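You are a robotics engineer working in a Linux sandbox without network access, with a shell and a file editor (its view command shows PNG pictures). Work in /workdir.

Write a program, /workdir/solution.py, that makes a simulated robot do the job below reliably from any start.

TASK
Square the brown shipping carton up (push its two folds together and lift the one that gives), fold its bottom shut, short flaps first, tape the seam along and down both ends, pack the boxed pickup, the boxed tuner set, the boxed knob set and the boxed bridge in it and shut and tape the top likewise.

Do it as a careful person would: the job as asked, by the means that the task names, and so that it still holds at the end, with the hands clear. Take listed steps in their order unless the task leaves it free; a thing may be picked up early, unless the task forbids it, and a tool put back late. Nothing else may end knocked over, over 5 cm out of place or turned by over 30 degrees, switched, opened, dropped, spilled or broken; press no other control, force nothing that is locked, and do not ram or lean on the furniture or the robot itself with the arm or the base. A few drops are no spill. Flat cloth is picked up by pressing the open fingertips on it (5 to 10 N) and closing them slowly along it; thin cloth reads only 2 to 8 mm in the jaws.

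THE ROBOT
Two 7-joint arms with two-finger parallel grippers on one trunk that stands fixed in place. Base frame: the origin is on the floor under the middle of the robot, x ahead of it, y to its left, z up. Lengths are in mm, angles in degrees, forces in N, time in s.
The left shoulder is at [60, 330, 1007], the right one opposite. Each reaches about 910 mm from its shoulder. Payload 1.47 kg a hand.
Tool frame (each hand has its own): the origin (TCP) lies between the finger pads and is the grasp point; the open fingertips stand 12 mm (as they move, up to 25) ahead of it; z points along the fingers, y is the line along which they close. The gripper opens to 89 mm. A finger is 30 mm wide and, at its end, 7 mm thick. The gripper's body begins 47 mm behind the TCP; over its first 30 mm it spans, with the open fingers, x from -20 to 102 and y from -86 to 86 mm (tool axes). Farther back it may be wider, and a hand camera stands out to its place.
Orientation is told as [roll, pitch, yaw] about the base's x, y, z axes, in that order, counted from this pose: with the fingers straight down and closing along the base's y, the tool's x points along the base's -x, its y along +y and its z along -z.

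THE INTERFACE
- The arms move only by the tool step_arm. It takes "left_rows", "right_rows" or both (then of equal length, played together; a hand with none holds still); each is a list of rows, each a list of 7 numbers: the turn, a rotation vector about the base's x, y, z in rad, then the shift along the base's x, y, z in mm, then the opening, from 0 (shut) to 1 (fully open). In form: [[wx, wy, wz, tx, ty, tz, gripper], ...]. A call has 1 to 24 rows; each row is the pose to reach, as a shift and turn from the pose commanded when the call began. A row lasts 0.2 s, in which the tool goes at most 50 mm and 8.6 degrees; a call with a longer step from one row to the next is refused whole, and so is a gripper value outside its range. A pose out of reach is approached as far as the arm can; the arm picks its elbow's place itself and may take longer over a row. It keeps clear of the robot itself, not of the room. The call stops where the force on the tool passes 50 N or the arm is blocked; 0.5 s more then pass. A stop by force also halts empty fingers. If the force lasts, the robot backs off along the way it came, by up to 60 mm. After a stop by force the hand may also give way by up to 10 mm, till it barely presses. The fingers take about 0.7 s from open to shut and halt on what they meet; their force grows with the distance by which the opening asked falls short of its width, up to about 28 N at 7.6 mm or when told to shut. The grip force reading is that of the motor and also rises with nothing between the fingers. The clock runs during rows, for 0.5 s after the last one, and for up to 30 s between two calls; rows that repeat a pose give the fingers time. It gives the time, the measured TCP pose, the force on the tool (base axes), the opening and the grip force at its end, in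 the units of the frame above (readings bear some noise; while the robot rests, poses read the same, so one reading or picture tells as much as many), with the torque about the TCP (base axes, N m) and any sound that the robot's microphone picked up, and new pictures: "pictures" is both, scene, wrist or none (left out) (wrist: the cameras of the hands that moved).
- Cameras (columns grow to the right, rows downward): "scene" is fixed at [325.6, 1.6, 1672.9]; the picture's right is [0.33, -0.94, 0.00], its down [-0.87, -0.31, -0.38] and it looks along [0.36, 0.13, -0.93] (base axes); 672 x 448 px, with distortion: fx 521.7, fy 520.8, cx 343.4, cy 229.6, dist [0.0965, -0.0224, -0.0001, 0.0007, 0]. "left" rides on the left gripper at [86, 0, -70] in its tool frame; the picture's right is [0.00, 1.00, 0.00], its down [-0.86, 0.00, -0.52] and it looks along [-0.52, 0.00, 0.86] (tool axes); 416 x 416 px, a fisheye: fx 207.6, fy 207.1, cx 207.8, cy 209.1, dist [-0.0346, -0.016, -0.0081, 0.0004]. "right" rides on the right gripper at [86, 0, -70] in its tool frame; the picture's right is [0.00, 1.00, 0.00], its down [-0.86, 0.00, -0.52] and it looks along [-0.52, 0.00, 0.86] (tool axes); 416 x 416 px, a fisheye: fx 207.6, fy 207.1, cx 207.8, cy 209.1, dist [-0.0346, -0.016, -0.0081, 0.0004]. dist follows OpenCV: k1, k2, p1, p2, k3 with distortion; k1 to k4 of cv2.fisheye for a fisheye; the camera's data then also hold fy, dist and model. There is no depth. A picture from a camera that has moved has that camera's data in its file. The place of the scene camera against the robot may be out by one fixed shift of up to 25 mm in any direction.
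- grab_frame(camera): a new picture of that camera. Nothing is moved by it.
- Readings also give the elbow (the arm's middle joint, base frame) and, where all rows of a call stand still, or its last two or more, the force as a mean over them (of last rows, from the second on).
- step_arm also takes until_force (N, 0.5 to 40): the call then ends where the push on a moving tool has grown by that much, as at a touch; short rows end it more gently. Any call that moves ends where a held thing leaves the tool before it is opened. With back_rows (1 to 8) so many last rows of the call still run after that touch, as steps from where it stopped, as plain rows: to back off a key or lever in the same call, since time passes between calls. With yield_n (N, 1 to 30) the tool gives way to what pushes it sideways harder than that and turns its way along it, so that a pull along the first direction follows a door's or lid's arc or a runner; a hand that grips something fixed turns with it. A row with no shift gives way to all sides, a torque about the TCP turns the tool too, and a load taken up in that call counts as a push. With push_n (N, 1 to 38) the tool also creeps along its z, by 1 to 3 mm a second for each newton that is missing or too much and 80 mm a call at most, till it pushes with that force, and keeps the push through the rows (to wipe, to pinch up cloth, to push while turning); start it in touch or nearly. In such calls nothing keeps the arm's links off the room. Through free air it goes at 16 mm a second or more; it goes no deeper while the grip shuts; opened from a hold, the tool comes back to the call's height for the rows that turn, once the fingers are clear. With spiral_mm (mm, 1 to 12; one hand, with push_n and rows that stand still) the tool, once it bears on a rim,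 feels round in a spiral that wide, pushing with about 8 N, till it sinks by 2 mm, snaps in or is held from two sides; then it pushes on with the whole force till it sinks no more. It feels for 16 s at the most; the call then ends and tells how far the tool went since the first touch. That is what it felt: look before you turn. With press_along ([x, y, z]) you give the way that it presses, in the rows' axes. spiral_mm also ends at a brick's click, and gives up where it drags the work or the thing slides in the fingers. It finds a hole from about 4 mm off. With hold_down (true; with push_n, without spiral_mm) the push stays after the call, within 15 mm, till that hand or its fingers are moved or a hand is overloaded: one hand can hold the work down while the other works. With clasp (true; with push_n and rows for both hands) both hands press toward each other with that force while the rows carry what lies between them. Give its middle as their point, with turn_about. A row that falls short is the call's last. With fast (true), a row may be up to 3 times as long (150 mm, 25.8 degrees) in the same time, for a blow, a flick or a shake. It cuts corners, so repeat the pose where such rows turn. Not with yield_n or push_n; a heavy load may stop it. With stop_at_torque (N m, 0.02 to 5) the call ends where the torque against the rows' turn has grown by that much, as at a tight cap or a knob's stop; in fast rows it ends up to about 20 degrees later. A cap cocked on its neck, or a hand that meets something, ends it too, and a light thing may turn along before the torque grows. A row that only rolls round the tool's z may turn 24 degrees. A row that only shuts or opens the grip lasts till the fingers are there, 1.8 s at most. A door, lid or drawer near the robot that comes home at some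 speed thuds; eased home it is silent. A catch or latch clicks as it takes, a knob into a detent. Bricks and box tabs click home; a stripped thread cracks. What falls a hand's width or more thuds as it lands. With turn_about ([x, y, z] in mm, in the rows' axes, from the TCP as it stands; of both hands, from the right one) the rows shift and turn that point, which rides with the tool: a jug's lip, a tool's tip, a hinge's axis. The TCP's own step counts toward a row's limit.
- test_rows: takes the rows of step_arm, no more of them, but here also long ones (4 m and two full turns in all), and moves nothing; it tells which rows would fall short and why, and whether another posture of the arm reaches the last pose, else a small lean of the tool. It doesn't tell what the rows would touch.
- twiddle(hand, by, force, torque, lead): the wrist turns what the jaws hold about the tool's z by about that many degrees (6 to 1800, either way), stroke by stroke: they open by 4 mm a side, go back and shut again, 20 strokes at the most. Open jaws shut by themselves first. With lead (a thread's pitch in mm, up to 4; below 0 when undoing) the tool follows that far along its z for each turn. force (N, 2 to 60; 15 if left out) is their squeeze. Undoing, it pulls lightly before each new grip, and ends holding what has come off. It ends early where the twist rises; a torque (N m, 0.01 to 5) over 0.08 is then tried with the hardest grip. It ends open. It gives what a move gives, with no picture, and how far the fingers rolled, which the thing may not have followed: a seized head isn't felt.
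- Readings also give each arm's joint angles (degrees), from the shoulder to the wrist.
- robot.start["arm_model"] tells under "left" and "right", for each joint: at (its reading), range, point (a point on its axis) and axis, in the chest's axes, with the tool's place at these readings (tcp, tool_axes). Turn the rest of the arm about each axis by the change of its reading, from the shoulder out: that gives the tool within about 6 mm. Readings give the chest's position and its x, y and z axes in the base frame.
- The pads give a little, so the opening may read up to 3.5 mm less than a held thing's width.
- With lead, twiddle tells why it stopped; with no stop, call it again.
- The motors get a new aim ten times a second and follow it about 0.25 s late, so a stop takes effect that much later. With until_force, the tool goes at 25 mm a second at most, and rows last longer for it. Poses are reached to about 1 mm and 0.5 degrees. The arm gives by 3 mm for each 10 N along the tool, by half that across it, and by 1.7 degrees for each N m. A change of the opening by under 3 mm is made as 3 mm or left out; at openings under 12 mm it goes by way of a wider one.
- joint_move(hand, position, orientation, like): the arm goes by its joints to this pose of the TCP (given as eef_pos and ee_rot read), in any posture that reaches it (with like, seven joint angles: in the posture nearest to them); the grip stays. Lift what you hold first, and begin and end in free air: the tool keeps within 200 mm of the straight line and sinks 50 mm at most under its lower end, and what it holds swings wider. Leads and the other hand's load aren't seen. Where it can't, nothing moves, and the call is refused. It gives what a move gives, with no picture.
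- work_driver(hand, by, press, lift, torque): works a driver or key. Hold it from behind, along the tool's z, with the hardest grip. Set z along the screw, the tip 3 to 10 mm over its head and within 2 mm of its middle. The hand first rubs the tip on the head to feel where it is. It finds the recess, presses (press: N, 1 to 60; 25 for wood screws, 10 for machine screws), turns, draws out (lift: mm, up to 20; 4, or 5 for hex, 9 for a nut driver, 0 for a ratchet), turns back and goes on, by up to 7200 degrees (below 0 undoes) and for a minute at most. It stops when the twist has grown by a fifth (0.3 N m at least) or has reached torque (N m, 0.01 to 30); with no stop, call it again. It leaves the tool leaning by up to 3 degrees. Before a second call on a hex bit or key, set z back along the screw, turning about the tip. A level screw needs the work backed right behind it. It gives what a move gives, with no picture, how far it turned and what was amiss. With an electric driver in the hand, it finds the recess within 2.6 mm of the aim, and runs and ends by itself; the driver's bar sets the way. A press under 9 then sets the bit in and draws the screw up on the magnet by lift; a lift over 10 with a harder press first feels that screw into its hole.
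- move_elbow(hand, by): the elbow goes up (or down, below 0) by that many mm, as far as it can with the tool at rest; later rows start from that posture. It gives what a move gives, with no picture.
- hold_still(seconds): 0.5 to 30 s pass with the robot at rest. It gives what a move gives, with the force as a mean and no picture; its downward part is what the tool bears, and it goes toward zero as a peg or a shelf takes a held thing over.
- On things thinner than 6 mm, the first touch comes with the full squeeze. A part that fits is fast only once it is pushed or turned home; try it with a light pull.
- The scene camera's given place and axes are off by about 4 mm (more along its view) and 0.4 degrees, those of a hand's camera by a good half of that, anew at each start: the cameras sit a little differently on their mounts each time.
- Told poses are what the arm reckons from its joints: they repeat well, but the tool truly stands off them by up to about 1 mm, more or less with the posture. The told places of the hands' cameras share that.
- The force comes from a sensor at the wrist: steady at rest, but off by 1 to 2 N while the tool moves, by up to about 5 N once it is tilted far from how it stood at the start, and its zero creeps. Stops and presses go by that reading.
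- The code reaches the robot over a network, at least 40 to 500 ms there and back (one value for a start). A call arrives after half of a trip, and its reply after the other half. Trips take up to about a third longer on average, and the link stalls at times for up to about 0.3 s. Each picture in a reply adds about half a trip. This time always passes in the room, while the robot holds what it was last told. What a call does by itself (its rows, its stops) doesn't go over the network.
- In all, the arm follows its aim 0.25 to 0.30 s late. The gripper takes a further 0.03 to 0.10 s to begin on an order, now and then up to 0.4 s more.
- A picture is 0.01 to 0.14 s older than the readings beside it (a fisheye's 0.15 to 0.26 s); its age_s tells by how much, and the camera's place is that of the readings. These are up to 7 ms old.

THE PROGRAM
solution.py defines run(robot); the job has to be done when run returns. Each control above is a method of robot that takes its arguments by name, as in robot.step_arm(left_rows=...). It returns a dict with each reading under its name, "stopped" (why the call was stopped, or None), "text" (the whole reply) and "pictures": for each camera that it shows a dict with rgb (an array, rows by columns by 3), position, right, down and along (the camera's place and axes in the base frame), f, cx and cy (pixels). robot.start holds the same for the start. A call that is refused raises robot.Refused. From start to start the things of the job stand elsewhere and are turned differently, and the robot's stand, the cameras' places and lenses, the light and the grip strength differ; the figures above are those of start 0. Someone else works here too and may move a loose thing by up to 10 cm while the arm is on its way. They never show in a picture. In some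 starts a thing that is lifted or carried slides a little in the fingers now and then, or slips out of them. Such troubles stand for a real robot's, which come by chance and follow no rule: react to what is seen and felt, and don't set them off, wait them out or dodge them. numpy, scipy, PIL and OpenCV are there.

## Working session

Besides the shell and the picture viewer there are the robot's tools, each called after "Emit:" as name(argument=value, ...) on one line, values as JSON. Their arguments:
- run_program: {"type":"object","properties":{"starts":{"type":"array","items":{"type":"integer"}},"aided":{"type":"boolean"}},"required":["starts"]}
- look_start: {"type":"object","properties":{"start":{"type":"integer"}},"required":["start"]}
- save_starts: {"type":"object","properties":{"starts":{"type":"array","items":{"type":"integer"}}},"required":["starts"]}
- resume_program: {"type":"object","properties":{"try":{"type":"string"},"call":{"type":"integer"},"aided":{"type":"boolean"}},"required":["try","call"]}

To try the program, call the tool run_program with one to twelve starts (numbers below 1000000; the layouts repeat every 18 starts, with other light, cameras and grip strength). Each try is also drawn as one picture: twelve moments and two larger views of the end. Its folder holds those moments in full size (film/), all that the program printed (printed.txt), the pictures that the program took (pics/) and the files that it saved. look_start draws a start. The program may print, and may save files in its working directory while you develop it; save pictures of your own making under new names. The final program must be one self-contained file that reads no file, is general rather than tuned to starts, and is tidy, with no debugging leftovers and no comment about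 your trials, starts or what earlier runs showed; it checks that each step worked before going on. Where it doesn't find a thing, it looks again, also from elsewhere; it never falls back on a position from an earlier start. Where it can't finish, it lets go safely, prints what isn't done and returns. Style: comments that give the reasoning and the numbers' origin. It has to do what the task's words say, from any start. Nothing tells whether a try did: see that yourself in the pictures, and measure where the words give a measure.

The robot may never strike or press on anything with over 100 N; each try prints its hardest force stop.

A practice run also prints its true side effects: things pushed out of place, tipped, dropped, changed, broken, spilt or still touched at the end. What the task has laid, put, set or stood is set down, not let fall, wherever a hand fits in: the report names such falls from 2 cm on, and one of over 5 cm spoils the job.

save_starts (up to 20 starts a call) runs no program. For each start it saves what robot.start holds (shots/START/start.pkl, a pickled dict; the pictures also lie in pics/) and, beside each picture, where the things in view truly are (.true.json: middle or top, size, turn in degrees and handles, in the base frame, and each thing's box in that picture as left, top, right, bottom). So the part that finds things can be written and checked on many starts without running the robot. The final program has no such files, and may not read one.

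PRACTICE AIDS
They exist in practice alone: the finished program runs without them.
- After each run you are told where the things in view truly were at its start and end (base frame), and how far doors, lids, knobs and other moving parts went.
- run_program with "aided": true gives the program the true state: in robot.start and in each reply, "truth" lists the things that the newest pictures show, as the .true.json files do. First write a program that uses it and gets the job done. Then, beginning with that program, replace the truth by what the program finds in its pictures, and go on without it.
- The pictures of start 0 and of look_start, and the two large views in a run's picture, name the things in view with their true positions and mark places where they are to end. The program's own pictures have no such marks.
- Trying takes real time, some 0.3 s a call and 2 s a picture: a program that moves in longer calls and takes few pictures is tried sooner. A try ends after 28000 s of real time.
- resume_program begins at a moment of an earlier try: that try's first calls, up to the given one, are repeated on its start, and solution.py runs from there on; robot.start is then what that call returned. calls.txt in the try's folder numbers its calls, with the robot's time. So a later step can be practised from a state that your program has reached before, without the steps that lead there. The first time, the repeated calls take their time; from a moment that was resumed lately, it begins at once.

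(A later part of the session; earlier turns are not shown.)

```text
truly, at the end (base frame, mm): brown shipping carton middle [530.0, -3.0, 792.0], turned 0.0 degrees; boxed pickup middle [536.0, 107.0, 758.0], turned -160.0 degrees; brown shipping carton inside top [529.0, -80.0, 748.0], turned 0.0 degrees; boxed tuner set middle [686.0, 133.0, 757.0], turned -130.0 degrees; boxed knob set middle [726.0, -194.0, 755.0], turned 38.0 degrees; boxed bridge middle [756.0, -336.0, 754.0], turned -128.0 degrees; brown shipping carton back top flap middle [532.0, -156.0, 881.0], turned to 0.5 degrees (shut 90.0, open 0.0); brown shipping carton front top flap middle [530.0, -4.0, 881.0], turned to 1.4 degrees (shut 90.0, open 0.0); brown shipping carton right top flap middle [637.0, -80.0, 877.0], turned to 0.9 degrees (shut 90.0, open 0.0); brown shipping carton left top flap middle [424.0, -79.0, 877.0], turned to 0.0 degrees (shut 90.0, open 0.0); brown shipping carton back wall middle [532.0, -156.0, 792.0], turned to 91.5 degrees (shut 90.0, open 0.0); brown shipping carton right wall middle [638.0, -81.0, 792.0], turned to 88.5 degrees (shut 90.0, open 0.0); brown shipping carton left wall middle [424.0, -79.0, 792.0], turned to 88.5 degrees (shut 90.0, open 0.0); brown shipping carton back bottom flap middle [533.0, -118.0, 742.0], turned to 90.2 degrees (shut 90.0, open 0.0); brown shipping carton front bottom flap middle [530.0, -41.0, 742.0], turned to 90.3 degrees (shut 90.0, open 0.0); brown shipping carton right bottom flap middle [600.0, -81.0, 746.0], turned to 89.9 degrees (shut 90.0, open 0.0)
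truly, parts that move: brown shipping carton back bottom flap turns from 90 (shut) to 0 (open) degrees: 0 at the start, -1.5 to 90.3 on the way, 90.2 at the end; brown shipping carton back wall turns from 90 (shut) to 0 (open) degrees: 178 at the start, 45 to 178 on the way, 91.5 at the end; brown shipping carton back top flap turns from 90 (shut) to 0 (open) degrees: 0 at the start, -0.4 to 2 on the way, 0.5 at the end; brown shipping carton left wall turns from 90 (shut) to 0 (open) degrees: 2 at the start, 2 to 135 on the way, 88.5 at the end; brown shipping carton left top flap turns from 90 (shut) to 0 (open) degrees: 0 at the start, 0 to 0 on the way, 0 at the end; brown shipping carton front bottom flap turns from 90 (shut) to 0 (open) degrees: 0 at the start, -1.9 to 90.3 on the way, 90.3 at the end; brown shipping carton left bottom flap turns from 90 (shut) to 0 (open) degrees: 0 at the start, 0 to 123.6 on the way, 89.9 at the end; brown shipping carton front top flap turns from 90 (shut) to 0 (open) degrees: 0 at the start, 0 to 3.2 on the way, 1.4 at the end

start 219: the program ran to its end; ended at 262 s after 150 calls; force stops 0; side effects: none; picture: runs/100_start219/film.png
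truly, at the start (base frame, mm): boxed pickup middle [625.0, 246.0, 758.0], turned -153.0 degrees; brown shipping carton inside top [365.0, 166.0, 818.0], turned -102.0 degrees; boxed tuner set middle [688.0, 113.0, 757.0], turned 88.0 degrees; boxed knob set middle [555.0, -67.0, 755.0], turned 111.0 degrees; boxed bridge middle [694.0, -188.0, 754.0], turned -118.0 degrees; brown shipping carton back top flap middle [466.0, -8.0, 751.0], turned to 0.0 degrees (shut 90.0, open 0.0); red tape gun middle [396.0, -257.0, 769.0], turned -4.0 degrees; brown shipping carton back wall middle [379.0, 11.0, 751.0], turned to 178.0 degrees (shut 90.0, open 0.0); brown shipping carton left bottom flap middle [332.0, 204.0, 748.0], turned to 0.0 degrees (shut 90.0, open 0.0); brown shipping carton left wall middle [415.0, 187.0, 748.0], turned to 2.0 degrees (shut 90.0, open 0.0); brown shipping carton front bottom flap middle [322.0, 175.0, 742.0], turned to 0.0 degrees (shut 90.0, open 0.0); brown shipping carton back bottom flap middle [292.0, 29.0, 751.0], turned to 0.0 degrees (shut 90.0, open 0.0); brown shipping carton left top flap middle [498.0, 169.0, 748.0], turned to 0.0 degrees (shut 90.0, open 0.0); brown shipping carton front top flap middle [496.0, 139.0, 742.0], turned to 0.0 degrees (shut 90.0, open 0.0); wound copper coil middle [505.0, 450.0, 746.0], turned -90.0 degrees; flat ceramic magnet middle [555.0, 450.0, 743.0], turned -90.0 degrees
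truly, at the end (base frame, mm): brown shipping carton middle [418.0, 197.0, 792.0], turned -1.0 degrees; boxed pickup middle [625.0, 246.0, 758.0], turned -153.0 degrees; brown shipping carton inside top [417.0, 120.0, 748.0], turned -1.0 degrees; boxed tuner set middle [688.0, 113.0, 757.0], turned 88.0 degrees; boxed knob set middle [555.0, -67.0, 755.0], turned 111.0 degrees; boxed bridge middle [694.0, -188.0, 754.0], turned -118.0 degrees; brown shipping carton front top flap middle [418.0, 196.0, 881.0], turned to 1.5 degrees (shut 90.0, open 0.0); brown shipping carton back top flap middle [422.0, 43.0, 881.0], turned to -0.1 degrees (shut 90.0, open 0.0); brown shipping carton right top flap middle [526.0, 119.0, 877.0], turned to 1.0 degrees (shut 90.0, open 0.0); brown shipping carton left top flap middle [313.0, 121.0, 877.0], turned to 0.0 degrees (shut 90.0, open 0.0); brown shipping carton back wall middle [422.0, 43.0, 792.0], turned to 92.0 degrees (shut 90.0, open 0.0); brown shipping carton left wall middle [313.0, 121.0, 792.0], turned to 88.0 degrees (shut 90.0, open 0.0); brown shipping carton right wall middle [527.0, 119.0, 792.0], turned to 88.0 degrees (shut 90.0, open 0.0); brown shipping carton front bottom flap middle [418.0, 158.0, 742.0], turned to 90.3 degrees (shut 90.0, open 0.0); brown shipping carton back bottom flap middle [422.0, 81.0, 742.0], turned to 90.2 degrees (shut 90.0, open 0.0); brown shipping carton left bottom flap middle [351.0, 122.0, 746.0], turned to 89.9 degrees (shut 90.0, open 0.0)
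truly, parts that move: brown shipping carton back top flap turns from 90 (shut) to 0 (open) degrees: 0 at the start, -0.9 to 1.4 on the way, -0.1 at the end; brown shipping carton back wall turns from 90 (shut) to 0 (open) degrees: 178 at the start, 45 to 178 on the way, 92 at the end; brown shipping carton left bottom flap turns from 90 (shut) to 0 (open) degrees: 0 at the start, 0 to 124.3 on the way, 89.9 at the end; brown shipping carton left wall turns from 90 (shut) to 0 (open) degrees: 2 at the start, 2 to 135 on the way, 88 at the end; brown shipping carton front bottom flap turns from 90 (shut) to 0 (open) degrees: 0 at the start, -1.6 to 90.3 on the way, 90.3 at the end; brown shipping carton back bottom flap turns from 90 (shut) to 0 (open) degrees: 0 at the start, -0.9 to 90.3 on the way, 90.2 at the end; brown shipping carton left top flap turns from 90 (shut) to 0 (open) degrees: 0 at the start, 0 to 0 on the way, 0 at the end; brown shipping carton front top flap turns from 90 (shut) to 0 (open) degrees: 0 at the start, 0 to 3.3 on the way, 1.5 at the end

start 220: the program ran to its end; ended at 317 s after 167 calls; force stops 0; side effects: none; picture: runs/100_start220/film.png
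truly, at the start (base frame, mm): brown shipping carton middle [569.0, 23.0, 742.0], turned 98.0 degrees; boxed pickup middle [758.0, 165.0, 758.0], turned -164.0 degrees; brown shipping carton inside top [613.0, 30.0, 818.0], turned 98.0 degrees; boxed tuner set middle [781.0, -78.0, 757.0], turned -122.0 degrees; boxed knob set middle [564.0, -168.0, 755.0], turned 90.0 degrees; boxed bridge middle [670.0, -233.0, 754.0], turned -12.0 degrees; brown shipping carton back top flap middle [460.0, 159.0, 751.0], turned to 0.0 degrees (shut 90.0, open 0.0); brown shipping carton back wall middle [548.0, 172.0, 751.0], turned to 178.0 degrees (shut 90.0, open 0.0); brown shipping carton left top flap middle [489.0, -19.0, 748.0], turned to 0.0 degrees (shut 90.0, open 0.0); brown shipping carton front top flap middle [481.0, 11.0, 742.0], turned to 0.0 degrees (shut 90.0, open 0.0); brown shipping carton back bottom flap middle [636.0, 184.0, 751.0], turned to 0.0 degrees (shut 90.0, open 0.0); red tape gun middle [585.0, -388.0, 769.0], turned -4.0 degrees; brown shipping carton left wall middle [573.0, -6.0, 748.0], turned to 2.0 degrees (shut 90.0, open 0.0); brown shipping carton front bottom flap middle [657.0, 36.0, 742.0], turned to 0.0 degrees (shut 90.0, open 0.0); brown shipping carton left bottom flap middle [657.0, 6.0, 748.0], turned to 0.0 degrees (shut 90.0, open 0.0); wound copper coil middle [655.0, 350.0, 746.0], turned -90.0 degrees
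truly, at the end (base frame, mm): brown shipping carton middle [494.0, -37.0, 792.0], turned 173.0 degrees; boxed pickup middle [758.0, 165.0, 758.0], turned -164.0 degrees; boxed tuner set middle [781.0, -78.0, 757.0], turned -122.0 degrees; boxed knob set middle [564.0, -168.0, 755.0], turned 90.0 degrees; boxed bridge middle [670.0, -233.0, 754.0], turned -12.0 degrees; brown shipping carton back top flap middle [508.0, 115.0, 881.0], turned to 1.4 degrees (shut 90.0, open 0.0); brown shipping carton front top flap middle [494.0, -36.0, 881.0], turned to 0.5 degrees (shut 90.0, open 0.0); brown shipping carton right top flap middle [395.0, 52.0, 877.0], turned to -0.0 degrees (shut 90.0, open 0.0); brown shipping carton left top flap middle [606.0, 28.0, 877.0], turned to 1.3 degrees (shut 90.0, open 0.0); brown shipping carton back wall middle [508.0, 116.0, 792.0], turned to 91.7 degrees (shut 90.0, open 0.0); brown shipping carton right wall middle [395.0, 52.0, 792.0], turned to 88.3 degrees (shut 90.0, open 0.0); brown shipping carton left wall middle [607.0, 28.0, 792.0], turned to 88.3 degrees (shut 90.0, open 0.0); brown shipping carton back bottom flap middle [503.0, 78.0, 742.0], turned to 90.3 degrees (shut 90.0, open 0.0); brown shipping carton front bottom flap middle [498.0, 1.0, 742.0], turned to 90.2 degrees (shut 90.0, open 0.0); brown shipping carton right bottom flap middle [433.0, 49.0, 746.0], turned to 89.9 degrees (shut 90.0, open 0.0); brown shipping carton left bottom flap middle [569.0, 31.0, 746.0], turned to 89.9 degrees (shut 90.0, open 0.0)
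truly, parts that move: brown shipping carton back top flap turns from 90 (shut) to 0 (open) degrees: 0 at the start, 0 to 5.1 on the way, 1.4 at the end; brown shipping carton back wall turns from 90 (shut) to 0 (open) degrees: 178 at the start, 45 to 178 on the way, 91.7 at the end; brown shipping carton left top flap turns from 90 (shut) to 0 (open) degrees: 0 at the start, 0 to 1.3 on the way, 1.3 at the end; brown shipping carton front top flap turns from 90 (shut) to 0 (open) degrees: 0 at the start, -0.2 to 2.3 on the way, 0.5 at the end; brown shipping carton back bottom flap turns from 90 (shut) to 0 (open) degrees: 0 at the start, -2 to 90.3 on the way, 90.3 at the end; brown shipping carton left wall turns from 90 (shut) to 0 (open) degrees: 2 at the start, 2 to 135 on the way, 88.3 at the end; brown shipping carton front bottom flap turns from 90 (shut) to 0 (open) degrees: 0 at the start, -0.2 to 90.3 on the way, 90.2 at the end; brown shipping carton left bottom flap turns from 90 (shut) to 0 (open) degrees: 0 at the start, 0 to 120.7 on the way, 89.9 at the end

start 222: the program ran to its end; ended at 314 s after 176 calls; force stops 0; side effects: none; picture: runs/100_start222/film.png
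truly, at the start (base frame, mm): brown shipping carton middle [539.0, -49.0, 742.0], turned -94.0 degrees; boxed pickup middle [739.0, 90.0, 758.0], turned -115.0 degrees; brown shipping carton inside top [494.0, -46.0, 818.0], turned -94.0 degrees; boxed tuner set middle [725.0, -37.0, 757.0], turned 146.0 degrees; boxed knob set middle [533.0, 135.0, 755.0], turned 20.0 degrees; boxed bridge middle [752.0, -172.0, 754.0], turned 93.0 degrees; wound copper coil middle [605.0, 350.0, 746.0], turned -90.0 degrees; flat ceramic magnet middle [655.0, 350.0, 743.0], turned -90.0 degrees; brown shipping carton back bottom flap middle [439.0, -192.0, 751.0], turned to 0.0 degrees (shut 90.0, open 0.0); brown shipping carton back wall middle [527.0, -199.0, 751.0], turned to 178.0 degrees (shut 90.0, open 0.0); steel pole piece middle [811.0, 302.0, 756.0], turned -90.0 degrees; brown shipping carton front bottom flap middle [450.0, -43.0, 742.0], turned to 0.0 degrees (shut 90.0, open 0.0); brown shipping carton left bottom flap middle [456.0, -13.0, 748.0], turned to 0.0 degrees (shut 90.0, open 0.0); steel pole piece middle [843.0, 302.0, 756.0], turned -90.0 degrees; brass baseplate middle [620.0, 480.0, 749.0], turned -90.0 degrees; steel pole piece middle [843.0, 334.0, 756.0], turned -90.0 degrees
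truly, at the end (base frame, mm): brown shipping carton middle [496.0, 55.0, 792.0], turned -12.0 degrees; boxed pickup middle [739.0, 90.0, 758.0], turned -115.0 degrees; brown shipping carton inside top [480.0, -20.0, 748.0], turned -12.0 degrees; boxed tuner set middle [725.0, -37.0, 757.0], turned 146.0 degrees; boxed knob set middle [533.0, 135.0, 755.0], turned 20.0 degrees; boxed bridge middle [752.0, -172.0, 754.0], turned 93.0 degrees; brown shipping carton back top flap middle [465.0, -96.0, 881.0], turned to 0.2 degrees (shut 90.0, open 0.0); brown shipping carton front top flap middle [496.0, 54.0, 881.0], turned to 1.1 degrees (shut 90.0, open 0.0); brown shipping carton left top flap middle [376.0, 2.0, 877.0], turned to 0.0 degrees (shut 90.0, open 0.0); brown shipping carton right top flap middle [584.0, -43.0, 877.0], turned to 1.3 degrees (shut 90.0, open 0.0); brown shipping carton back wall middle [465.0, -96.0, 792.0], turned to 90.8 degrees (shut 90.0, open 0.0); brown shipping carton left wall middle [376.0, 2.0, 792.0], turned to 89.2 degrees (shut 90.0, open 0.0); brown shipping carton right wall middle [585.0, -43.0, 792.0], turned to 89.2 degrees (shut 90.0, open 0.0); brown shipping carton back bottom flap middle [473.0, -58.0, 742.0], turned to 90.2 degrees (shut 90.0, open 0.0); brown shipping carton front bottom flap middle [488.0, 18.0, 742.0], turned to 90.3 degrees (shut 90.0, open 0.0); brown shipping carton right bottom flap middle [548.0, -35.0, 746.0], turned to 89.9 degrees (shut 90.0, open 0.0)
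truly, parts that move: brown shipping carton back bottom flap turns from 90 (shut) to 0 (open) degrees: 0 at the start, -1.5 to 90.3 on the way, 90.2 at the end; brown shipping carton back wall turns from 90 (shut) to 0 (open) degrees: 178 at the start, 45 to 178 on the way, 90.8 at the end; brown shipping carton front bottom flap turns from 90 (shut) to 0 (open) degrees: 0 at the start, -3.6 to 90.3 on the way, 90.3 at the end; brown shipping carton left bottom flap turns from 90 (shut) to 0 (open) degrees: 0 at the start, 0 to 122.9 on the way, 89.9 at the end; brown shipping carton left wall turns from 90 (shut) to 0 (open) degrees: 2 at the start, 2 to 135 on the way, 89.2 at the end; brown shipping carton back top flap turns from 90 (shut) to 0 (open) degrees: 0 at the start, -0.4 to 2.2 on the way, 0.2 at the end; brown shipping carton front top flap turns from 90 (shut) to 0 (open) degrees: 0 at the start, 0 to 3.8 on the way, 1.1 at the end; brown shipping carton left top flap turns from 90 (shut) to 0 (open) degrees: 0 at the start, 0 to 0 on the way, 0 at the end

start 223: the program ran to its end; ended at 299 s after 163 calls; force stops 0; side effects: none; picture: runs/100_start223/film.png
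truly, at the start (base frame, mm): boxed pickup middle [728.0, 149.0, 758.0], turned 144.0 degrees; brown shipping carton inside top [545.0, -64.0, 818.0], turned -119.0 degrees; boxed tuner set middle [787.0, -5.0, 757.0], turned 30.0 degrees; boxed knob set middle [779.0, -137.0, 755.0], turned 73.0 degrees; boxed bridge middle [783.0, -263.0, 754.0], turned 0.0 degrees; brown shipping carton back bottom flap middle [434.0, -174.0, 751.0], turned to 0.0 degrees (shut 90.0, open 0.0); brown shipping carton back wall middle [512.0, -217.0, 751.0], turned to 178.0 degrees (shut 90.0, open 0.0); brown shipping carton back top flap middle [589.0, -260.0, 751.0], turned to 0.0 degrees (shut 90.0, open 0.0); brown shipping carton front bottom flap middle [506.0, -42.0, 742.0], turned to 0.0 degrees (shut 90.0, open 0.0); red tape gun middle [665.0, -390.0, 769.0], turned 5.0 degrees; brown shipping carton left bottom flap middle [524.0, -18.0, 748.0], turned to 0.0 degrees (shut 90.0, open 0.0); brown shipping carton left wall middle [599.0, -59.0, 748.0], turned to 2.0 degrees (shut 90.0, open 0.0); brown shipping carton front top flap middle [662.0, -128.0, 742.0], turned to 0.0 degrees (shut 90.0, open 0.0); brown shipping carton left top flap middle [673.0, -100.0, 748.0], turned to 0.0 degrees (shut 90.0, open 0.0)
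truly, at the end (base frame, mm): brown shipping carton middle [506.0, 117.0, 792.0], turned -7.0 degrees; boxed pickup middle [728.0, 149.0, 758.0], turned 144.0 degrees; brown shipping carton inside top [497.0, 40.0, 748.0], turned -7.0 degrees; boxed tuner set middle [787.0, -5.0, 757.0], turned 30.0 degrees; boxed knob set middle [779.0, -137.0, 755.0], turned 73.0 degrees; boxed bridge middle [783.0, -263.0, 754.0], turned 0.0 degrees; brown shipping carton front top flap middle [506.0, 116.0, 881.0], turned to 1.4 degrees (shut 90.0, open 0.0); brown shipping carton back top flap middle [492.0, -36.0, 881.0], turned to 0.6 degrees (shut 90.0, open 0.0); brown shipping carton right top flap middle [605.0, 28.0, 877.0], turned to 0.6 degrees (shut 90.0, open 0.0); brown shipping carton left top flap middle [393.0, 52.0, 877.0], turned to 0.0 degrees (shut 90.0, open 0.0); brown shipping carton back wall middle [492.0, -36.0, 792.0], turned to 91.6 degrees (shut 90.0, open 0.0); brown shipping carton right wall middle [605.0, 28.0, 792.0], turned to 88.4 degrees (shut 90.0, open 0.0); brown shipping carton left wall middle [393.0, 52.0, 792.0], turned to 88.4 degrees (shut 90.0, open 0.0); brown shipping carton front bottom flap middle [501.0, 79.0, 742.0], turned to 90.3 degrees (shut 90.0, open 0.0); brown shipping carton back bottom flap middle [497.0, 1.0, 742.0], turned to 90.2 degrees (shut 90.0, open 0.0); brown shipping carton left bottom flap middle [431.0, 49.0, 746.0], turned to 89.9 degrees (shut 90.0, open 0.0)
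truly, parts that move: brown shipping carton back bottom flap turns from 90 (shut) to 0 (open) degrees: 0 at the start, -0.9 to 90.3 on the way, 90.2 at the end; brown shipping carton back wall turns from 90 (shut) to 0 (open) degrees: 178 at the start, 45 to 178 on the way, 91.6 at the end; brown shipping carton back top flap turns from 90 (shut) to 0 (open) degrees: 0 at the start, -0.4 to 2.2 on the way, 0.6 at the end; brown shipping carton front bottom flap turns from 90 (shut) to 0 (open) degrees: 0 at the start, -1.7 to 90.3 on the way, 90.3 at the end; brown shipping carton left bottom flap turns from 90 (shut) to 0 (open) degrees: 0 at the start, 0 to 123.5 on the way, 89.9 at the end; brown shipping carton left wall turns from 90 (shut) to 0 (open) degrees: 2 at the start, 2 to 135 on the way, 88.4 at the end; brown shipping carton front top flap turns from 90 (shut) to 0 (open) degrees: 0 at the start, 0 to 4 on the way, 1.4 at the end; brown shipping carton left top flap turns from 90 (shut) to 0 (open) degrees: 0 at the start, 0 to 0 on the way, 0 at the end

start 224: the program ran to its end; ended at 295 s after 161 calls; force stops 0; side effects: none; picture: runs/100_start224/film.png
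truly, at the start (base frame, mm): boxed pickup middle [607.0, 270.0, 758.0], turned 168.0 degrees; brown shipping carton inside top [520.0, 70.0, 818.0], turned -90.0 degrees; boxed tuner set middle [745.0, 176.0, 757.0], turned 96.0 degrees; boxed knob set middle [805.0, 0.0, 755.0], turned -123.0 degrees; boxed bridge middle [798.0, -123.0, 754.0], turned 63.0 degrees; brown shipping carton back wall middle [565.0, -80.0, 751.0], turned to 178.0 degrees (shut 90.0, open 0.0); brown shipping carton back bottom flap middle [476.0, -80.0, 751.0], turned to 0.0 degrees (shut 90.0, open 0.0); brown shipping carton back top flap middle [654.0, -80.0, 751.0], turned to 0.0 degrees (shut 90.0, open 0.0); red tape gun middle [563.0, -282.0, 769.0], turned 0.0 degrees; brown shipping carton front bottom flap middle [476.0, 70.0, 742.0], turned to 0.0 degrees (shut 90.0, open 0.0); brown shipping carton left wall middle [565.0, 100.0, 748.0], turned to 2.0 degrees (shut 90.0, open 0.0); brown shipping carton left bottom flap middle [480.0, 100.0, 748.0], turned to 0.0 degrees (shut 90.0, open 0.0); brown shipping carton front top flap middle [654.0, 70.0, 742.0], turned to 0.0 degrees (shut 90.0, open 0.0); brown shipping carton left top flap middle [650.0, 100.0, 748.0], turned to 0.0 degrees (shut 90.0, open 0.0); wound copper coil middle [655.0, 450.0, 746.0], turned -90.0 degrees; flat ceramic magnet middle [705.0, 450.0, 743.0], turned -90.0 degrees
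truly, at the end (base frame, mm): brown shipping carton middle [506.0, 117.0, 792.0], turned -6.0 degrees; boxed pickup middle [607.0, 270.0, 758.0], turned 168.0 degrees; brown shipping carton inside top [498.0, 41.0, 748.0], turned -6.0 degrees; boxed tuner set middle [745.0, 176.0, 757.0], turned 96.0 degrees; boxed knob set middle [805.0, 0.0, 755.0], turned -123.0 degrees; boxed bridge middle [798.0, -123.0, 754.0], turned 63.0 degrees; brown shipping carton front top flap middle [506.0, 116.0, 881.0], turned to 1.1 degrees (shut 90.0, open 0.0); brown shipping carton back top flap middle [494.0, -36.0, 881.0], turned to 0.3 degrees (shut 90.0, open 0.0); brown shipping carton right top flap middle [606.0, 29.0, 877.0], turned to 0.6 degrees (shut 90.0, open 0.0); brown shipping carton left top flap middle [394.0, 52.0, 877.0], turned to 0.0 degrees (shut 90.0, open 0.0); brown shipping carton back wall middle [494.0, -36.0, 792.0], turned to 91.9 degrees (shut 90.0, open 0.0); brown shipping carton left wall middle [394.0, 52.0, 792.0], turned to 88.1 degrees (shut 90.0, open 0.0); brown shipping carton right wall middle [607.0, 29.0, 792.0], turned to 88.1 degrees (shut 90.0, open 0.0); brown shipping carton front bottom flap middle [502.0, 79.0, 742.0], turned to 90.3 degrees (shut 90.0, open 0.0); brown shipping carton back bottom flap middle [498.0, 2.0, 742.0], turned to 90.2 degrees (shut 90.0, open 0.0); brown shipping carton left bottom flap middle [432.0, 49.0, 746.0], turned to 89.9 degrees (shut 90.0, open 0.0)
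truly, parts that move: brown shipping carton back wall turns from 90 (shut) to 0 (open) degrees: 178 at the start, 45 to 178 on the way, 91.9 at the end; brown shipping carton back bottom flap turns from 90 (shut) to 0 (open) degrees: 0 at the start, -0.9 to 90.3 on the way, 90.2 at the end; brown shipping carton back top flap turns from 90 (shut) to 0 (open) degrees: 0 at the start, -1.2 to 1.5 on the way, 0.3 at the end; brown shipping carton front bottom flap turns from 90 (shut) to 0 (open) degrees: 0 at the start, -1.1 to 90.3 on the way, 90.3 at the end; brown shipping carton left wall turns from 90 (shut) to 0 (open) degrees: 2 at the start, 2 to 135 on the way, 88.1 at the end; brown shipping carton left bottom flap turns from 90 (shut) to 0 (open) degrees: 0 at the start, 0 to 123.6 on the way, 89.9 at the end; brown shipping carton front top flap turns from 90 (shut) to 0 (open) degrees: 0 at the start, 0 to 3 on the way, 1.1 at the end; brown shipping carton left top flap turns from 90 (shut) to 0 (open) degrees: 0 at the start, 0 to 0 on the way, 0 at the end

start 225: the program ran to its end; ended at 405 s after 225 calls; force stops 0; side effects: none; picture: runs/100_start225/film.png
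truly, at the start (base frame, mm): boxed pickup middle [624.0, 225.0, 758.0], turned -115.0 degrees; brown shipping carton inside top [450.0, 33.0, 818.0], turned -104.0 degrees; boxed tuner set middle [712.0, 43.0, 757.0], turned -86.0 degrees; boxed knob set middle [693.0, -93.0, 755.0], turned 67.0 degrees; boxed bridge middle [708.0, -205.0, 754.0], turned -69.0 degrees; brown shipping carton back wall middle [458.0, -123.0, 751.0], turned to 178.0 degrees (shut 90.0, open 0.0); brown shipping carton back bottom flap middle [371.0, -102.0, 751.0], turned to 0.0 degrees (shut 90.0, open 0.0); brown shipping carton back top flap middle [544.0, -144.0, 751.0], turned to 0.0 degrees (shut 90.0, open 0.0); red tape gun middle [505.0, -347.0, 769.0], turned 0.0 degrees; brown shipping carton left bottom flap middle [417.0, 72.0, 748.0], turned to 0.0 degrees (shut 90.0, open 0.0); brown shipping carton front bottom flap middle [407.0, 44.0, 742.0], turned to 0.0 degrees (shut 90.0, open 0.0); brown shipping carton left wall middle [500.0, 52.0, 748.0], turned to 2.0 degrees (shut 90.0, open 0.0); brown shipping carton front top flap middle [579.0, 2.0, 742.0], turned to 0.0 degrees (shut 90.0, open 0.0); brown shipping carton left top flap middle [583.0, 32.0, 748.0], turned to 0.0 degrees (shut 90.0, open 0.0); wound copper coil middle [605.0, 400.0, 746.0], turned -90.0 degrees; flat ceramic magnet middle [655.0, 400.0, 743.0], turned -90.0 degrees
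truly, at the end (base frame, mm): boxed pickup middle [624.0, 225.0, 758.0], turned -115.0 degrees; brown shipping carton inside top [329.0, -75.0, 818.0], turned -78.0 degrees; boxed tuner set middle [712.0, 43.0, 757.0], turned -86.0 degrees; boxed knob set middle [693.0, -93.0, 755.0], turned 67.0 degrees; boxed bridge middle [708.0, -205.0, 754.0], turned -69.0 degrees; red tape gun middle [505.0, -348.0, 769.0], turned 0.0 degrees; wound copper coil middle [605.0, 400.0, 746.0], turned -90.0 degrees; brown shipping carton back top flap middle [480.0, -142.0, 858.0], turned to 1.2 degrees (shut 90.0, open 0.0); brown shipping carton right top flap middle [488.0, -199.0, 799.0], turned to 0.8 degrees (shut 90.0, open 0.0); brown shipping carton back wall middle [393.0, -161.0, 859.0], turned to 130.8 degrees (shut 90.0, open 0.0); brown shipping carton right wall middle [405.0, -217.0, 799.0], turned to 49.2 degrees (shut 90.0, open 0.0); brass baseplate middle [620.0, 530.0, 749.0], turned -90.0 degrees; flat ceramic magnet middle [655.0, 400.0, 743.0], turned -90.0 degrees; brown shipping carton right bottom flap middle [322.0, -235.0, 800.0], turned to 0.9 degrees (shut 90.0, open 0.0); brown shipping carton back bottom flap middle [306.0, -180.0, 859.0], turned to -0.0 degrees (shut 90.0, open 0.0); cream pickup cover middle [735.0, 585.0, 748.0], turned 0.0 degrees
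truly, parts that move: brown shipping carton back wall turns from 90 (shut) to 0 (open) degrees: 178 at the start, 45 to 178 on the way, 130.8 at the end; brown shipping carton back bottom flap turns from 90 (shut) to 0 (open) degrees: 0 at the start, 0 to 0 on the way, -0 at the end; brown shipping carton back top flap turns from 90 (shut) to 0 (open) degrees: 0 at the start, 0 to 1.2 on the way, 1.2 at the end; brown shipping carton left bottom flap turns from 90 (shut) to 0 (open) degrees: 0 at the start, 0 to 0.3 on the way, 0.3 at the end; brown shipping carton front bottom flap turns from 90 (shut) to 0 (open) degrees: 0 at the start, 0 to 0 on the way, 0 at the end; brown shipping carton left wall turns from 90 (shut) to 0 (open) degrees: 2 at the start, 2 to 135 on the way, 49.2 at the end; brown shipping carton front top flap turns from 90 (shut) to 0 (open) degrees: 0 at the start, 0 to 1.5 on the way, 1 at the end; brown shipping carton left top flap turns from 90 (shut) to 0 (open) degrees: 0 at the start, 0 to 0.3 on the way, 0.3 at the end
[70] Trying to square the carton up: the carton is not to be seen as it should stand.
[81] Trying to square the carton up: the left hand fell short of its pose.
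[81] Letting go: the right hand fell short of its pose.
[81] Letting go: the left hand fell short of its pose.
[81] Letting go: the right hand fell short of its pose.
[127] Trying to square the carton up: the left hand fell short of its pose.
[127] Letting go: the left hand fell short of its pose.
[127] Letting go: the right hand fell short of its pose.
[127] Letting go: the left hand fell short of its pose.
[170] Trying to square the carton up: the left hand fell short of its pose.
[170] Letting go: the left hand fell short of its pose.
[170] Letting go: the left hand fell short of its pose.
[170] Letting go: the left hand fell short of its pose.
[213] Trying to square the carton up: the left hand fell short of its pose.
[213] Letting go: the right hand fell short of its pose.
[213] Letting go: the left hand fell short of its pose.
[213] Letting go: the left hand fell short of its pose.
[261] Trying to square the carton up: the left hand fell short of its pose.
[261] Letting go: the left hand fell short of its pose.
[261] Letting go: the left hand fell short of its pose.
[261] Letting go: the left hand fell short of its pose.
[306] Trying to square the carton up: the left hand fell short of its pose.
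[306] Letting go: the left hand fell short of its pose.
[306] Letting go: the left hand fell short of its pose.
[306] Letting go: the left hand fell short of its pose.
[352] Trying to square the carton up: the left hand fell short of its pose.
[352] Letting go: the right hand fell short of its pose.
[352] Letting go: the left hand fell short of its pose.
[352] Letting go: the left hand fell short of its pose.
[405] Stopped: eight tries to square the carton up failed. Not done: square the carton up; fold the short bottom flaps; fold the long bottom flaps; tape the bottom; put the gun back; turn the carton over.

start 227: the program ran to its end; ended at 401 s after 225 calls; force stops 0; side effects: none; picture: runs/100_start227/film.png
truly, at the start (base frame, mm): boxed pickup middle [640.0, 157.0, 758.0], turned 39.0 degrees; brown shipping carton inside top [508.0, -37.0, 818.0], turned -83.0 degrees; boxed tuner set middle [772.0, 50.0, 757.0], turned 0.0 degrees; boxed knob set middle [758.0, -42.0, 755.0], turned 152.0 degrees; boxed bridge middle [770.0, -293.0, 754.0], turned 107.0 degrees; brown shipping carton back bottom flap middle [484.0, -191.0, 751.0], turned to 0.0 degrees (shut 90.0, open 0.0); brown shipping carton back wall middle [572.0, -180.0, 751.0], turned to 178.0 degrees (shut 90.0, open 0.0); brown shipping carton front bottom flap middle [464.0, -43.0, 742.0], turned to 0.0 degrees (shut 90.0, open 0.0); brown shipping carton left bottom flap middle [464.0, -12.0, 748.0], turned to 0.0 degrees (shut 90.0, open 0.0); red tape gun middle [556.0, -345.0, 769.0], turned -8.0 degrees; brown shipping carton left wall middle [548.0, -1.0, 748.0], turned to 2.0 degrees (shut 90.0, open 0.0); brown shipping carton back top flap middle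 [660.0, -168.0, 751.0], turned to 0.0 degrees (shut 90.0, open 0.0); brown shipping carton left top flap middle [632.0, 10.0, 748.0], turned to 0.0 degrees (shut 90.0, open 0.0); brown shipping carton front top flap middle [640.0, -20.0, 742.0], turned to 0.0 degrees (shut 90.0, open 0.0); wound copper coil middle [655.0, 350.0, 746.0], turned -90.0 degrees
truly, at the end (base frame, mm): brown shipping carton middle [534.0, -11.0, 742.0], turned -101.0 degrees; boxed pickup middle [640.0, 157.0, 758.0], turned 39.0 degrees; brown shipping carton inside top [490.0, -3.0, 818.0], turned -101.0 degrees; boxed tuner set middle [772.0, 50.0, 757.0], turned 0.0 degrees; boxed knob set middle [758.0, -42.0, 755.0], turned 152.0 degrees; boxed bridge middle [770.0, -293.0, 754.0], turned 107.0 degrees; red tape gun middle [556.0, -345.0, 769.0], turned -8.0 degrees; brass baseplate middle [670.0, 480.0, 749.0], turned -90.0 degrees; wound copper coil middle [655.0, 350.0, 746.0], turned -90.0 degrees; brown shipping carton back top flap middle [596.0, -155.0, 823.0], turned to 0.0 degrees (shut 90.0, open 0.0); flat ceramic magnet middle [705.0, 350.0, 743.0], turned -90.0 degrees; brown shipping carton right top flap middle [584.0, -194.0, 781.0], turned to 1.1 degrees (shut 90.0, open 0.0); brown shipping carton back wall middle [509.0, -137.0, 823.0], turned to 148.9 degrees (shut 90.0, open 0.0); cream pickup cover middle [785.0, 535.0, 748.0], turned 0.0 degrees; brown shipping carton right wall middle [501.0, -178.0, 781.0], turned to 31.1 degrees (shut 90.0, open 0.0); steel pole piece middle [861.0, 398.0, 756.0], turned -90.0 degrees
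truly, parts that move: brown shipping carton back bottom flap turns from 90 (shut) to 0 (open) degrees: 0 at the start, 0 to 0.8 on the way, 0.7 at the end; brown shipping carton back wall turns from 90 (shut) to 0 (open) degrees: 178 at the start, 45 to 178 on the way, 148.9 at the end; brown shipping carton front bottom flap turns from 90 (shut) to 0 (open) degrees: 0 at the start, 0 to 0.6 on the way, 0.1 at the end; brown shipping carton left bottom flap turns from 90 (shut) to 0 (open) degrees: 0 at the start, 0 to 0.5 on the way, 0.5 at the end; brown shipping carton left wall turns from 90 (shut) to 0 (open) degrees: 2 at the start, 2 to 135 on the way, 31.1 at the end; brown shipping carton back top flap turns from 90 (shut) to 0 (open) degrees: 0 at the start, 0 to 0 on the way, 0 at the end; brown shipping carton left top flap turns from 90 (shut) to 0 (open) degrees: 0 at the start, 0 to 0.3 on the way, 0.3 at the end; brown shipping carton front top flap turns from 90 (shut) to 0 (open) degrees: 0 at the start, 0 to 0 on the way, 0 at the end
[99] Trying to square the carton up: the carton is not to be seen as it should stand.
[131] Trying to square the carton up: not to be seen: carton.
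[154] Trying to square the carton up: the carton is not to be seen as it should stand.
[174] Trying to square the carton up: the carton is no longer where it was.
[228] Trying to square the carton up: not to be seen: carton.
[259] Trying to square the carton up: not to be seen: carton.
[283] Trying to square the carton up: the carton is no longer where it was.
[338] Trying to square the carton up: not to be seen: carton.
[363] Trying to square the carton up: the carton is no longer where it was.
[400] Stopped: eight tries to square the carton up failed. Not done: square the carton up; fold the short bottom flaps; fold the long bottom flaps; tape the bottom; put the gun back; turn the carton over.
```

```bash
cd /workdir; for d in runs/100_*; do echo "== $d"; grep -E "####|upright|stands" $d/dev.txt | cut -c1-200 | head -12; done
```

```text
== runs/100_start216
#### drop _ach.square 5
103 _ach.stands.look.see carton  None [0.25, 0.21, 0.2] true (432, 126) turned 75 z827 tilt54 leftW=54 t1.4
108 _ach.stands.look.see carton  None [0.25, 0.23, 0.2] true (432, 126) turned 75 z827 tilt54 leftW=54 t1.0
177 _ach.stands.look.see carton  None [0.25, 0.2, 0.2] true (432, 126) turned 75 z827 tilt54 leftW=54 t1.7
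181 _ach.stands.look.see carton  None [0.26, 0.24, 0.2] true (432, 126) turned 75 z827 tilt54 leftW=54 t1.1
== runs/100_start217
92 _ach.stands.look.see carton  ((500, 40) turned -6, [0, 0]) [0.36, 0.25, 0.18] seen z866 err -1.5 -1.4 -0.8 z866 tilt90 leftW=89 t1.3
263 _ach.turn_over.upright.look.see carton  ((501, 49) turned -5, [90, 90]) [0.34, 0.26, 0.25] seen z866 err -3.4 -0.9 -0.7 z866 tilt90 backB=90 frontB=90 frontT=2 leftB=90 leftW=88 rightB=90 t2.3
286 _ach.turn_over.upright.look.see carton  ((449, 42) turned -5, [90, 90]) [0.36, 0.25, 0.21] seen z849 err -0.9 -3.3 +1.2 z848 tilt88 backB=90 frontB=90 frontT=2 leftB=90 leftW=88 rightB=90 t2.6
308 _ach.upright.look.see carton  ((497, 38) turned -7, [90, 90]) [0.39, 0.38, 0.26] seen z866 err -0.0 -3.3 -0.4 z792 tilt90 backB=90 frontB=90 frontT=2 leftB=90 leftW=88 rightB=90 t2.1
313 _ach.turn_over.upright.look.see carton  ((499, 39) turned -7, [0, 0]) [0.39, 0.37, 0.27] seen z793 err +1.5 -1.6 +0.2 z792 tilt90 backB=90 frontB=90 frontT=2 leftB=90 leftW=88 rightB=90 t2.1
317 _ach.upright.look.see carton  ((498, 37) turned -7, [90, 90]) [0.39, 0.39, 0.26] seen z866 err +0.5 -3.6 -0.4 z792 tilt90 backB=90 frontB=90 frontT=2 leftB=90 leftW=88 rightB=90 t2.0
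323 _ach.turn_over.upright.look.see carton  ((499, 39) turned -7, [0, 0]) [0.39, 0.37, 0.25] seen z793 err +1.5 -1.8 +0.2 z792 tilt90 backB=90 frontB=90 frontT=2 leftB=90 leftW=88 rightB=90 t2.1
327 _ach.upright.look.see carton  ((499, 39) turned -6, [0, 0]) [0.39, 0.38, 0.25] seen z793 err +1.3 -1.6 +0.6 z792 tilt90 backB=90 frontB=90 frontT=2 leftB=90 leftW=88 rightB=90 t2.0
== runs/100_start218
99 _ach.stands.look.see carton  ((531, -82) turned -1, [0, 0]) [0.35, 0.24, 0.2] seen z866 err -2.6 -2.5 -1.6 z866 tilt90 leftW=89 t1.3
260 _ach.turn_over.upright.look.see carton  ((530, -70) turned 0, [90, 90]) [0.34, 0.23, 0.23] seen z866 err -2.9 -0.0 +0.4 z866 tilt90 backB=90 frontB=90 frontT=2 leftB=90 leftW=88 rightB=90 t2.3
281 _ach.turn_over.upright.look.see carton  ((478, -80) turned 0, [90, 90]) [0.35, 0.24, 0.24] seen z849 err -0.8 -1.0 +0.0 z848 tilt89 backB=90 frontB=90 leftB=90 leftW=88 rightB=90 t2.6
303 _ach.upright.look.see carton  ((530, -80) turned -1, [0, 0]) [0.36, 0.34, 0.26] seen z793 err +0.0 -1.0 -0.6 z792 tilt90 backB=90 frontB=90 leftB=90 leftW=88 rightB=90 t2.0
== runs/100_start219
67 _ach.stands.look.see carton  ((422, 120) turned 1, [0, 0]) [0.33, 0.21, 0.17] seen z866 err -3.6 -0.9 -1.8 z866 tilt90 leftW=87 t1.2
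220 _ach.turn_over.upright.look.see carton  ((420, 128) turned 5, [90, 90]) [0.35, 0.24, 0.23] seen z866 err -2.8 -0.8 -0.4 z866 tilt90 backB=90 frontB=90 frontT=2 leftB=90 leftW=88 rightB=90 t2.2
241 _ach.turn_over.upright.look.see carton  ((368, 121) turned 1, [90, 90]) [0.34, 0.22, 0.21] seen z849 err +0.5 +0.8 +0.7 z848 tilt88 backB=90 frontB=90 frontT=2 leftB=90 leftW=88 rightB=90 t2.1
261 _ach.upright.look.see carton  ((420, 119) turned 1, [0, 0]) [0.4, 0.37, 0.27] seen z793 err +3.1 -1.5 +1.5 z792 tilt90 backB=90 frontB=90 frontT=2 leftB=90 leftW=88 rightB=90 t2.0
== runs/100_start220
#### drop _ach.square 11
103 _ach.stands.look.see carton  ((500, 41) turned -7, [0, 0]) [0.3, 0.23, 0.17] seen z866 err +19.9 +0.8 -0.5 z866 tilt90 leftW=81 t1.3
273 _ach.turn_over.upright.look.see carton  ((503, 51) turned -5, [90, 90]) [0.34, 0.23, 0.22] seen z866 err +0.9 +0.8 +0.8 z866 tilt90 backB=90 backT=2 frontB=90 leftB=90 leftW=88 rightB=90 t2.5
295 _ach.turn_over.upright.look.see carton  ((448, 42) turned -5, [90, 90]) [0.33, 0.22, 0.21] seen z849 err -1.3 -2.5 +1.8 z849 tilt92 backB=90 frontB=90 leftB=90 leftW=88 rightB=90 t2.5
316 _ach.upright.look.see carton  ((500, 40) turned -6, [0, 0]) [0.38, 0.37, 0.28] seen z793 err -3.7 +0.7 +1.0 z792 tilt90 backB=90 frontB=90 leftB=90 leftW=88 rightB=90 t2.0
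== runs/100_start222
#### drop _ach.square 8
94 _ach.stands.look.see carton  ((454, -15) turned -14, [0, 0]) [0.33, 0.28, 0.23] seen z866 err -5.7 -0.4 -2.7 z866 tilt90 leftW=86 t1.5
273 _ach.turn_over.upright.look.see carton  ((481, -15) turned -10, [90, 90]) [0.34, 0.26, 0.25] seen z866 err -0.6 +0.2 +0.6 z866 tilt90 backB=90 frontB=90 leftB=90 leftW=89 rightB=90 t2.5
294 _ach.turn_over.upright.look.see carton  ((432, -11) turned -12, [90, 90]) [0.38, 0.23, 0.23] seen z849 err +1.4 -0.5 -0.1 z848 tilt89 backB=90 frontB=90 leftB=90 leftW=89 rightB=90 t2.5
314 _ach.upright.look.see carton  ((480, -20) turned -12, [0, 0]) [0.39, 0.36, 0.26] seen z793 err -0.1 -0.7 -0.1 z792 tilt90 backB=90 frontB=90 leftB=90 leftW=89 rightB=90 t2.1
== runs/100_start223
95 _ach.stands.look.see carton  ((500, 41) turned -5, [0, 0]) [0.36, 0.23, 0.2] seen z866 err -4.7 +0.1 -2.1 z866 tilt90 frontT=2 leftW=88 t1.3
256 _ach.turn_over.upright.look.see carton  ((498, 50) turned -2, [90, 90]) [0.36, 0.24, 0.23] seen z866 err -2.9 +0.5 +0.0 z866 tilt90 backB=90 frontB=90 frontT=2 leftB=90 leftW=88 rightB=90 t2.2
277 _ach.turn_over.upright.look.see carton  ((447, 46) turned -6, [90, 90]) [0.36, 0.22, 0.2] seen z849 err -2.5 -0.2 +0.1 z848 tilt88 backB=90 frontB=90 leftB=90 leftW=88 rightB=90 t2.5
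298 _ach.upright.look.see carton  ((498, 40) turned -6, [0, 0]) [0.4, 0.38, 0.26] seen z793 err +1.9 -1.2 +1.1 z792 tilt90 backB=90 frontB=90 leftB=90 leftW=88 rightB=90 t2.2
== runs/100_start224
87 _ach.stands.look.see carton  ((500, 40) turned -6, [0, 0]) [0.35, 0.27, 0.19] seen z866 err -2.1 -0.9 -1.7 z866 tilt90 leftW=88 t1.3
251 _ach.turn_over.upright.look.see carton  ((500, 47) turned -3, [90, 90]) [0.35, 0.23, 0.23] seen z866 err -1.6 -1.4 +0.1 z866 tilt90 backB=90 frontB=90 frontT=2 leftB=90 leftW=88 rightB=90 t2.3
272 _ach.turn_over.upright.look.see carton  ((450, 45) turned -6, [90, 90]) [0.35, 0.24, 0.21] seen z849 err +0.8 -0.7 -0.5 z848 tilt88 backB=90 frontB=90 leftB=90 leftW=88 rightB=90 t2.6
295 _ach.upright.look.see carton  ((501, 39) turned -5, [0, 0]) [0.39, 0.36, 0.28] seen z793 err +2.8 -2.0 +0.5 z792 tilt90 backB=90 frontB=90 leftB=90 leftW=88 rightB=90 t2.1
== runs/100_start225
#### drop _ach.square 5
66 _ach.stands.look.see carton  None [0.25, 0.23, 0.2] true (425, 30) turned -13 z837 tilt64 leftW=64 t1.5
70 _ach.stands.look.see carton  None [0.24, 0.22, 0.19] true (425, 30) turned -13 z837 tilt64 leftW=64 t0.9
== runs/100_start227
#### drop _ach.square 8
94 _ach.stands.look.see carton  None [0.27, 0.24, 0.23] true (559, -4) turned -87 z742 tilt0 leftW=32 t1.7
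99 _ach.stands.look.see carton  None [0.27, 0.23, 0.22] true (559, -4) turned -87 z742 tilt0 leftW=32 t0.9
149 _ach.stands.look.see carton  None [0.27, 0.24, 0.22] true (559, -4) turned -87 z742 tilt0 leftW=32 t1.7
154 _ach.stands.look.see carton  None [0.27, 0.24, 0.22] true (559, -4) turned -87 z742 tilt0 leftW=32 t0.9
```

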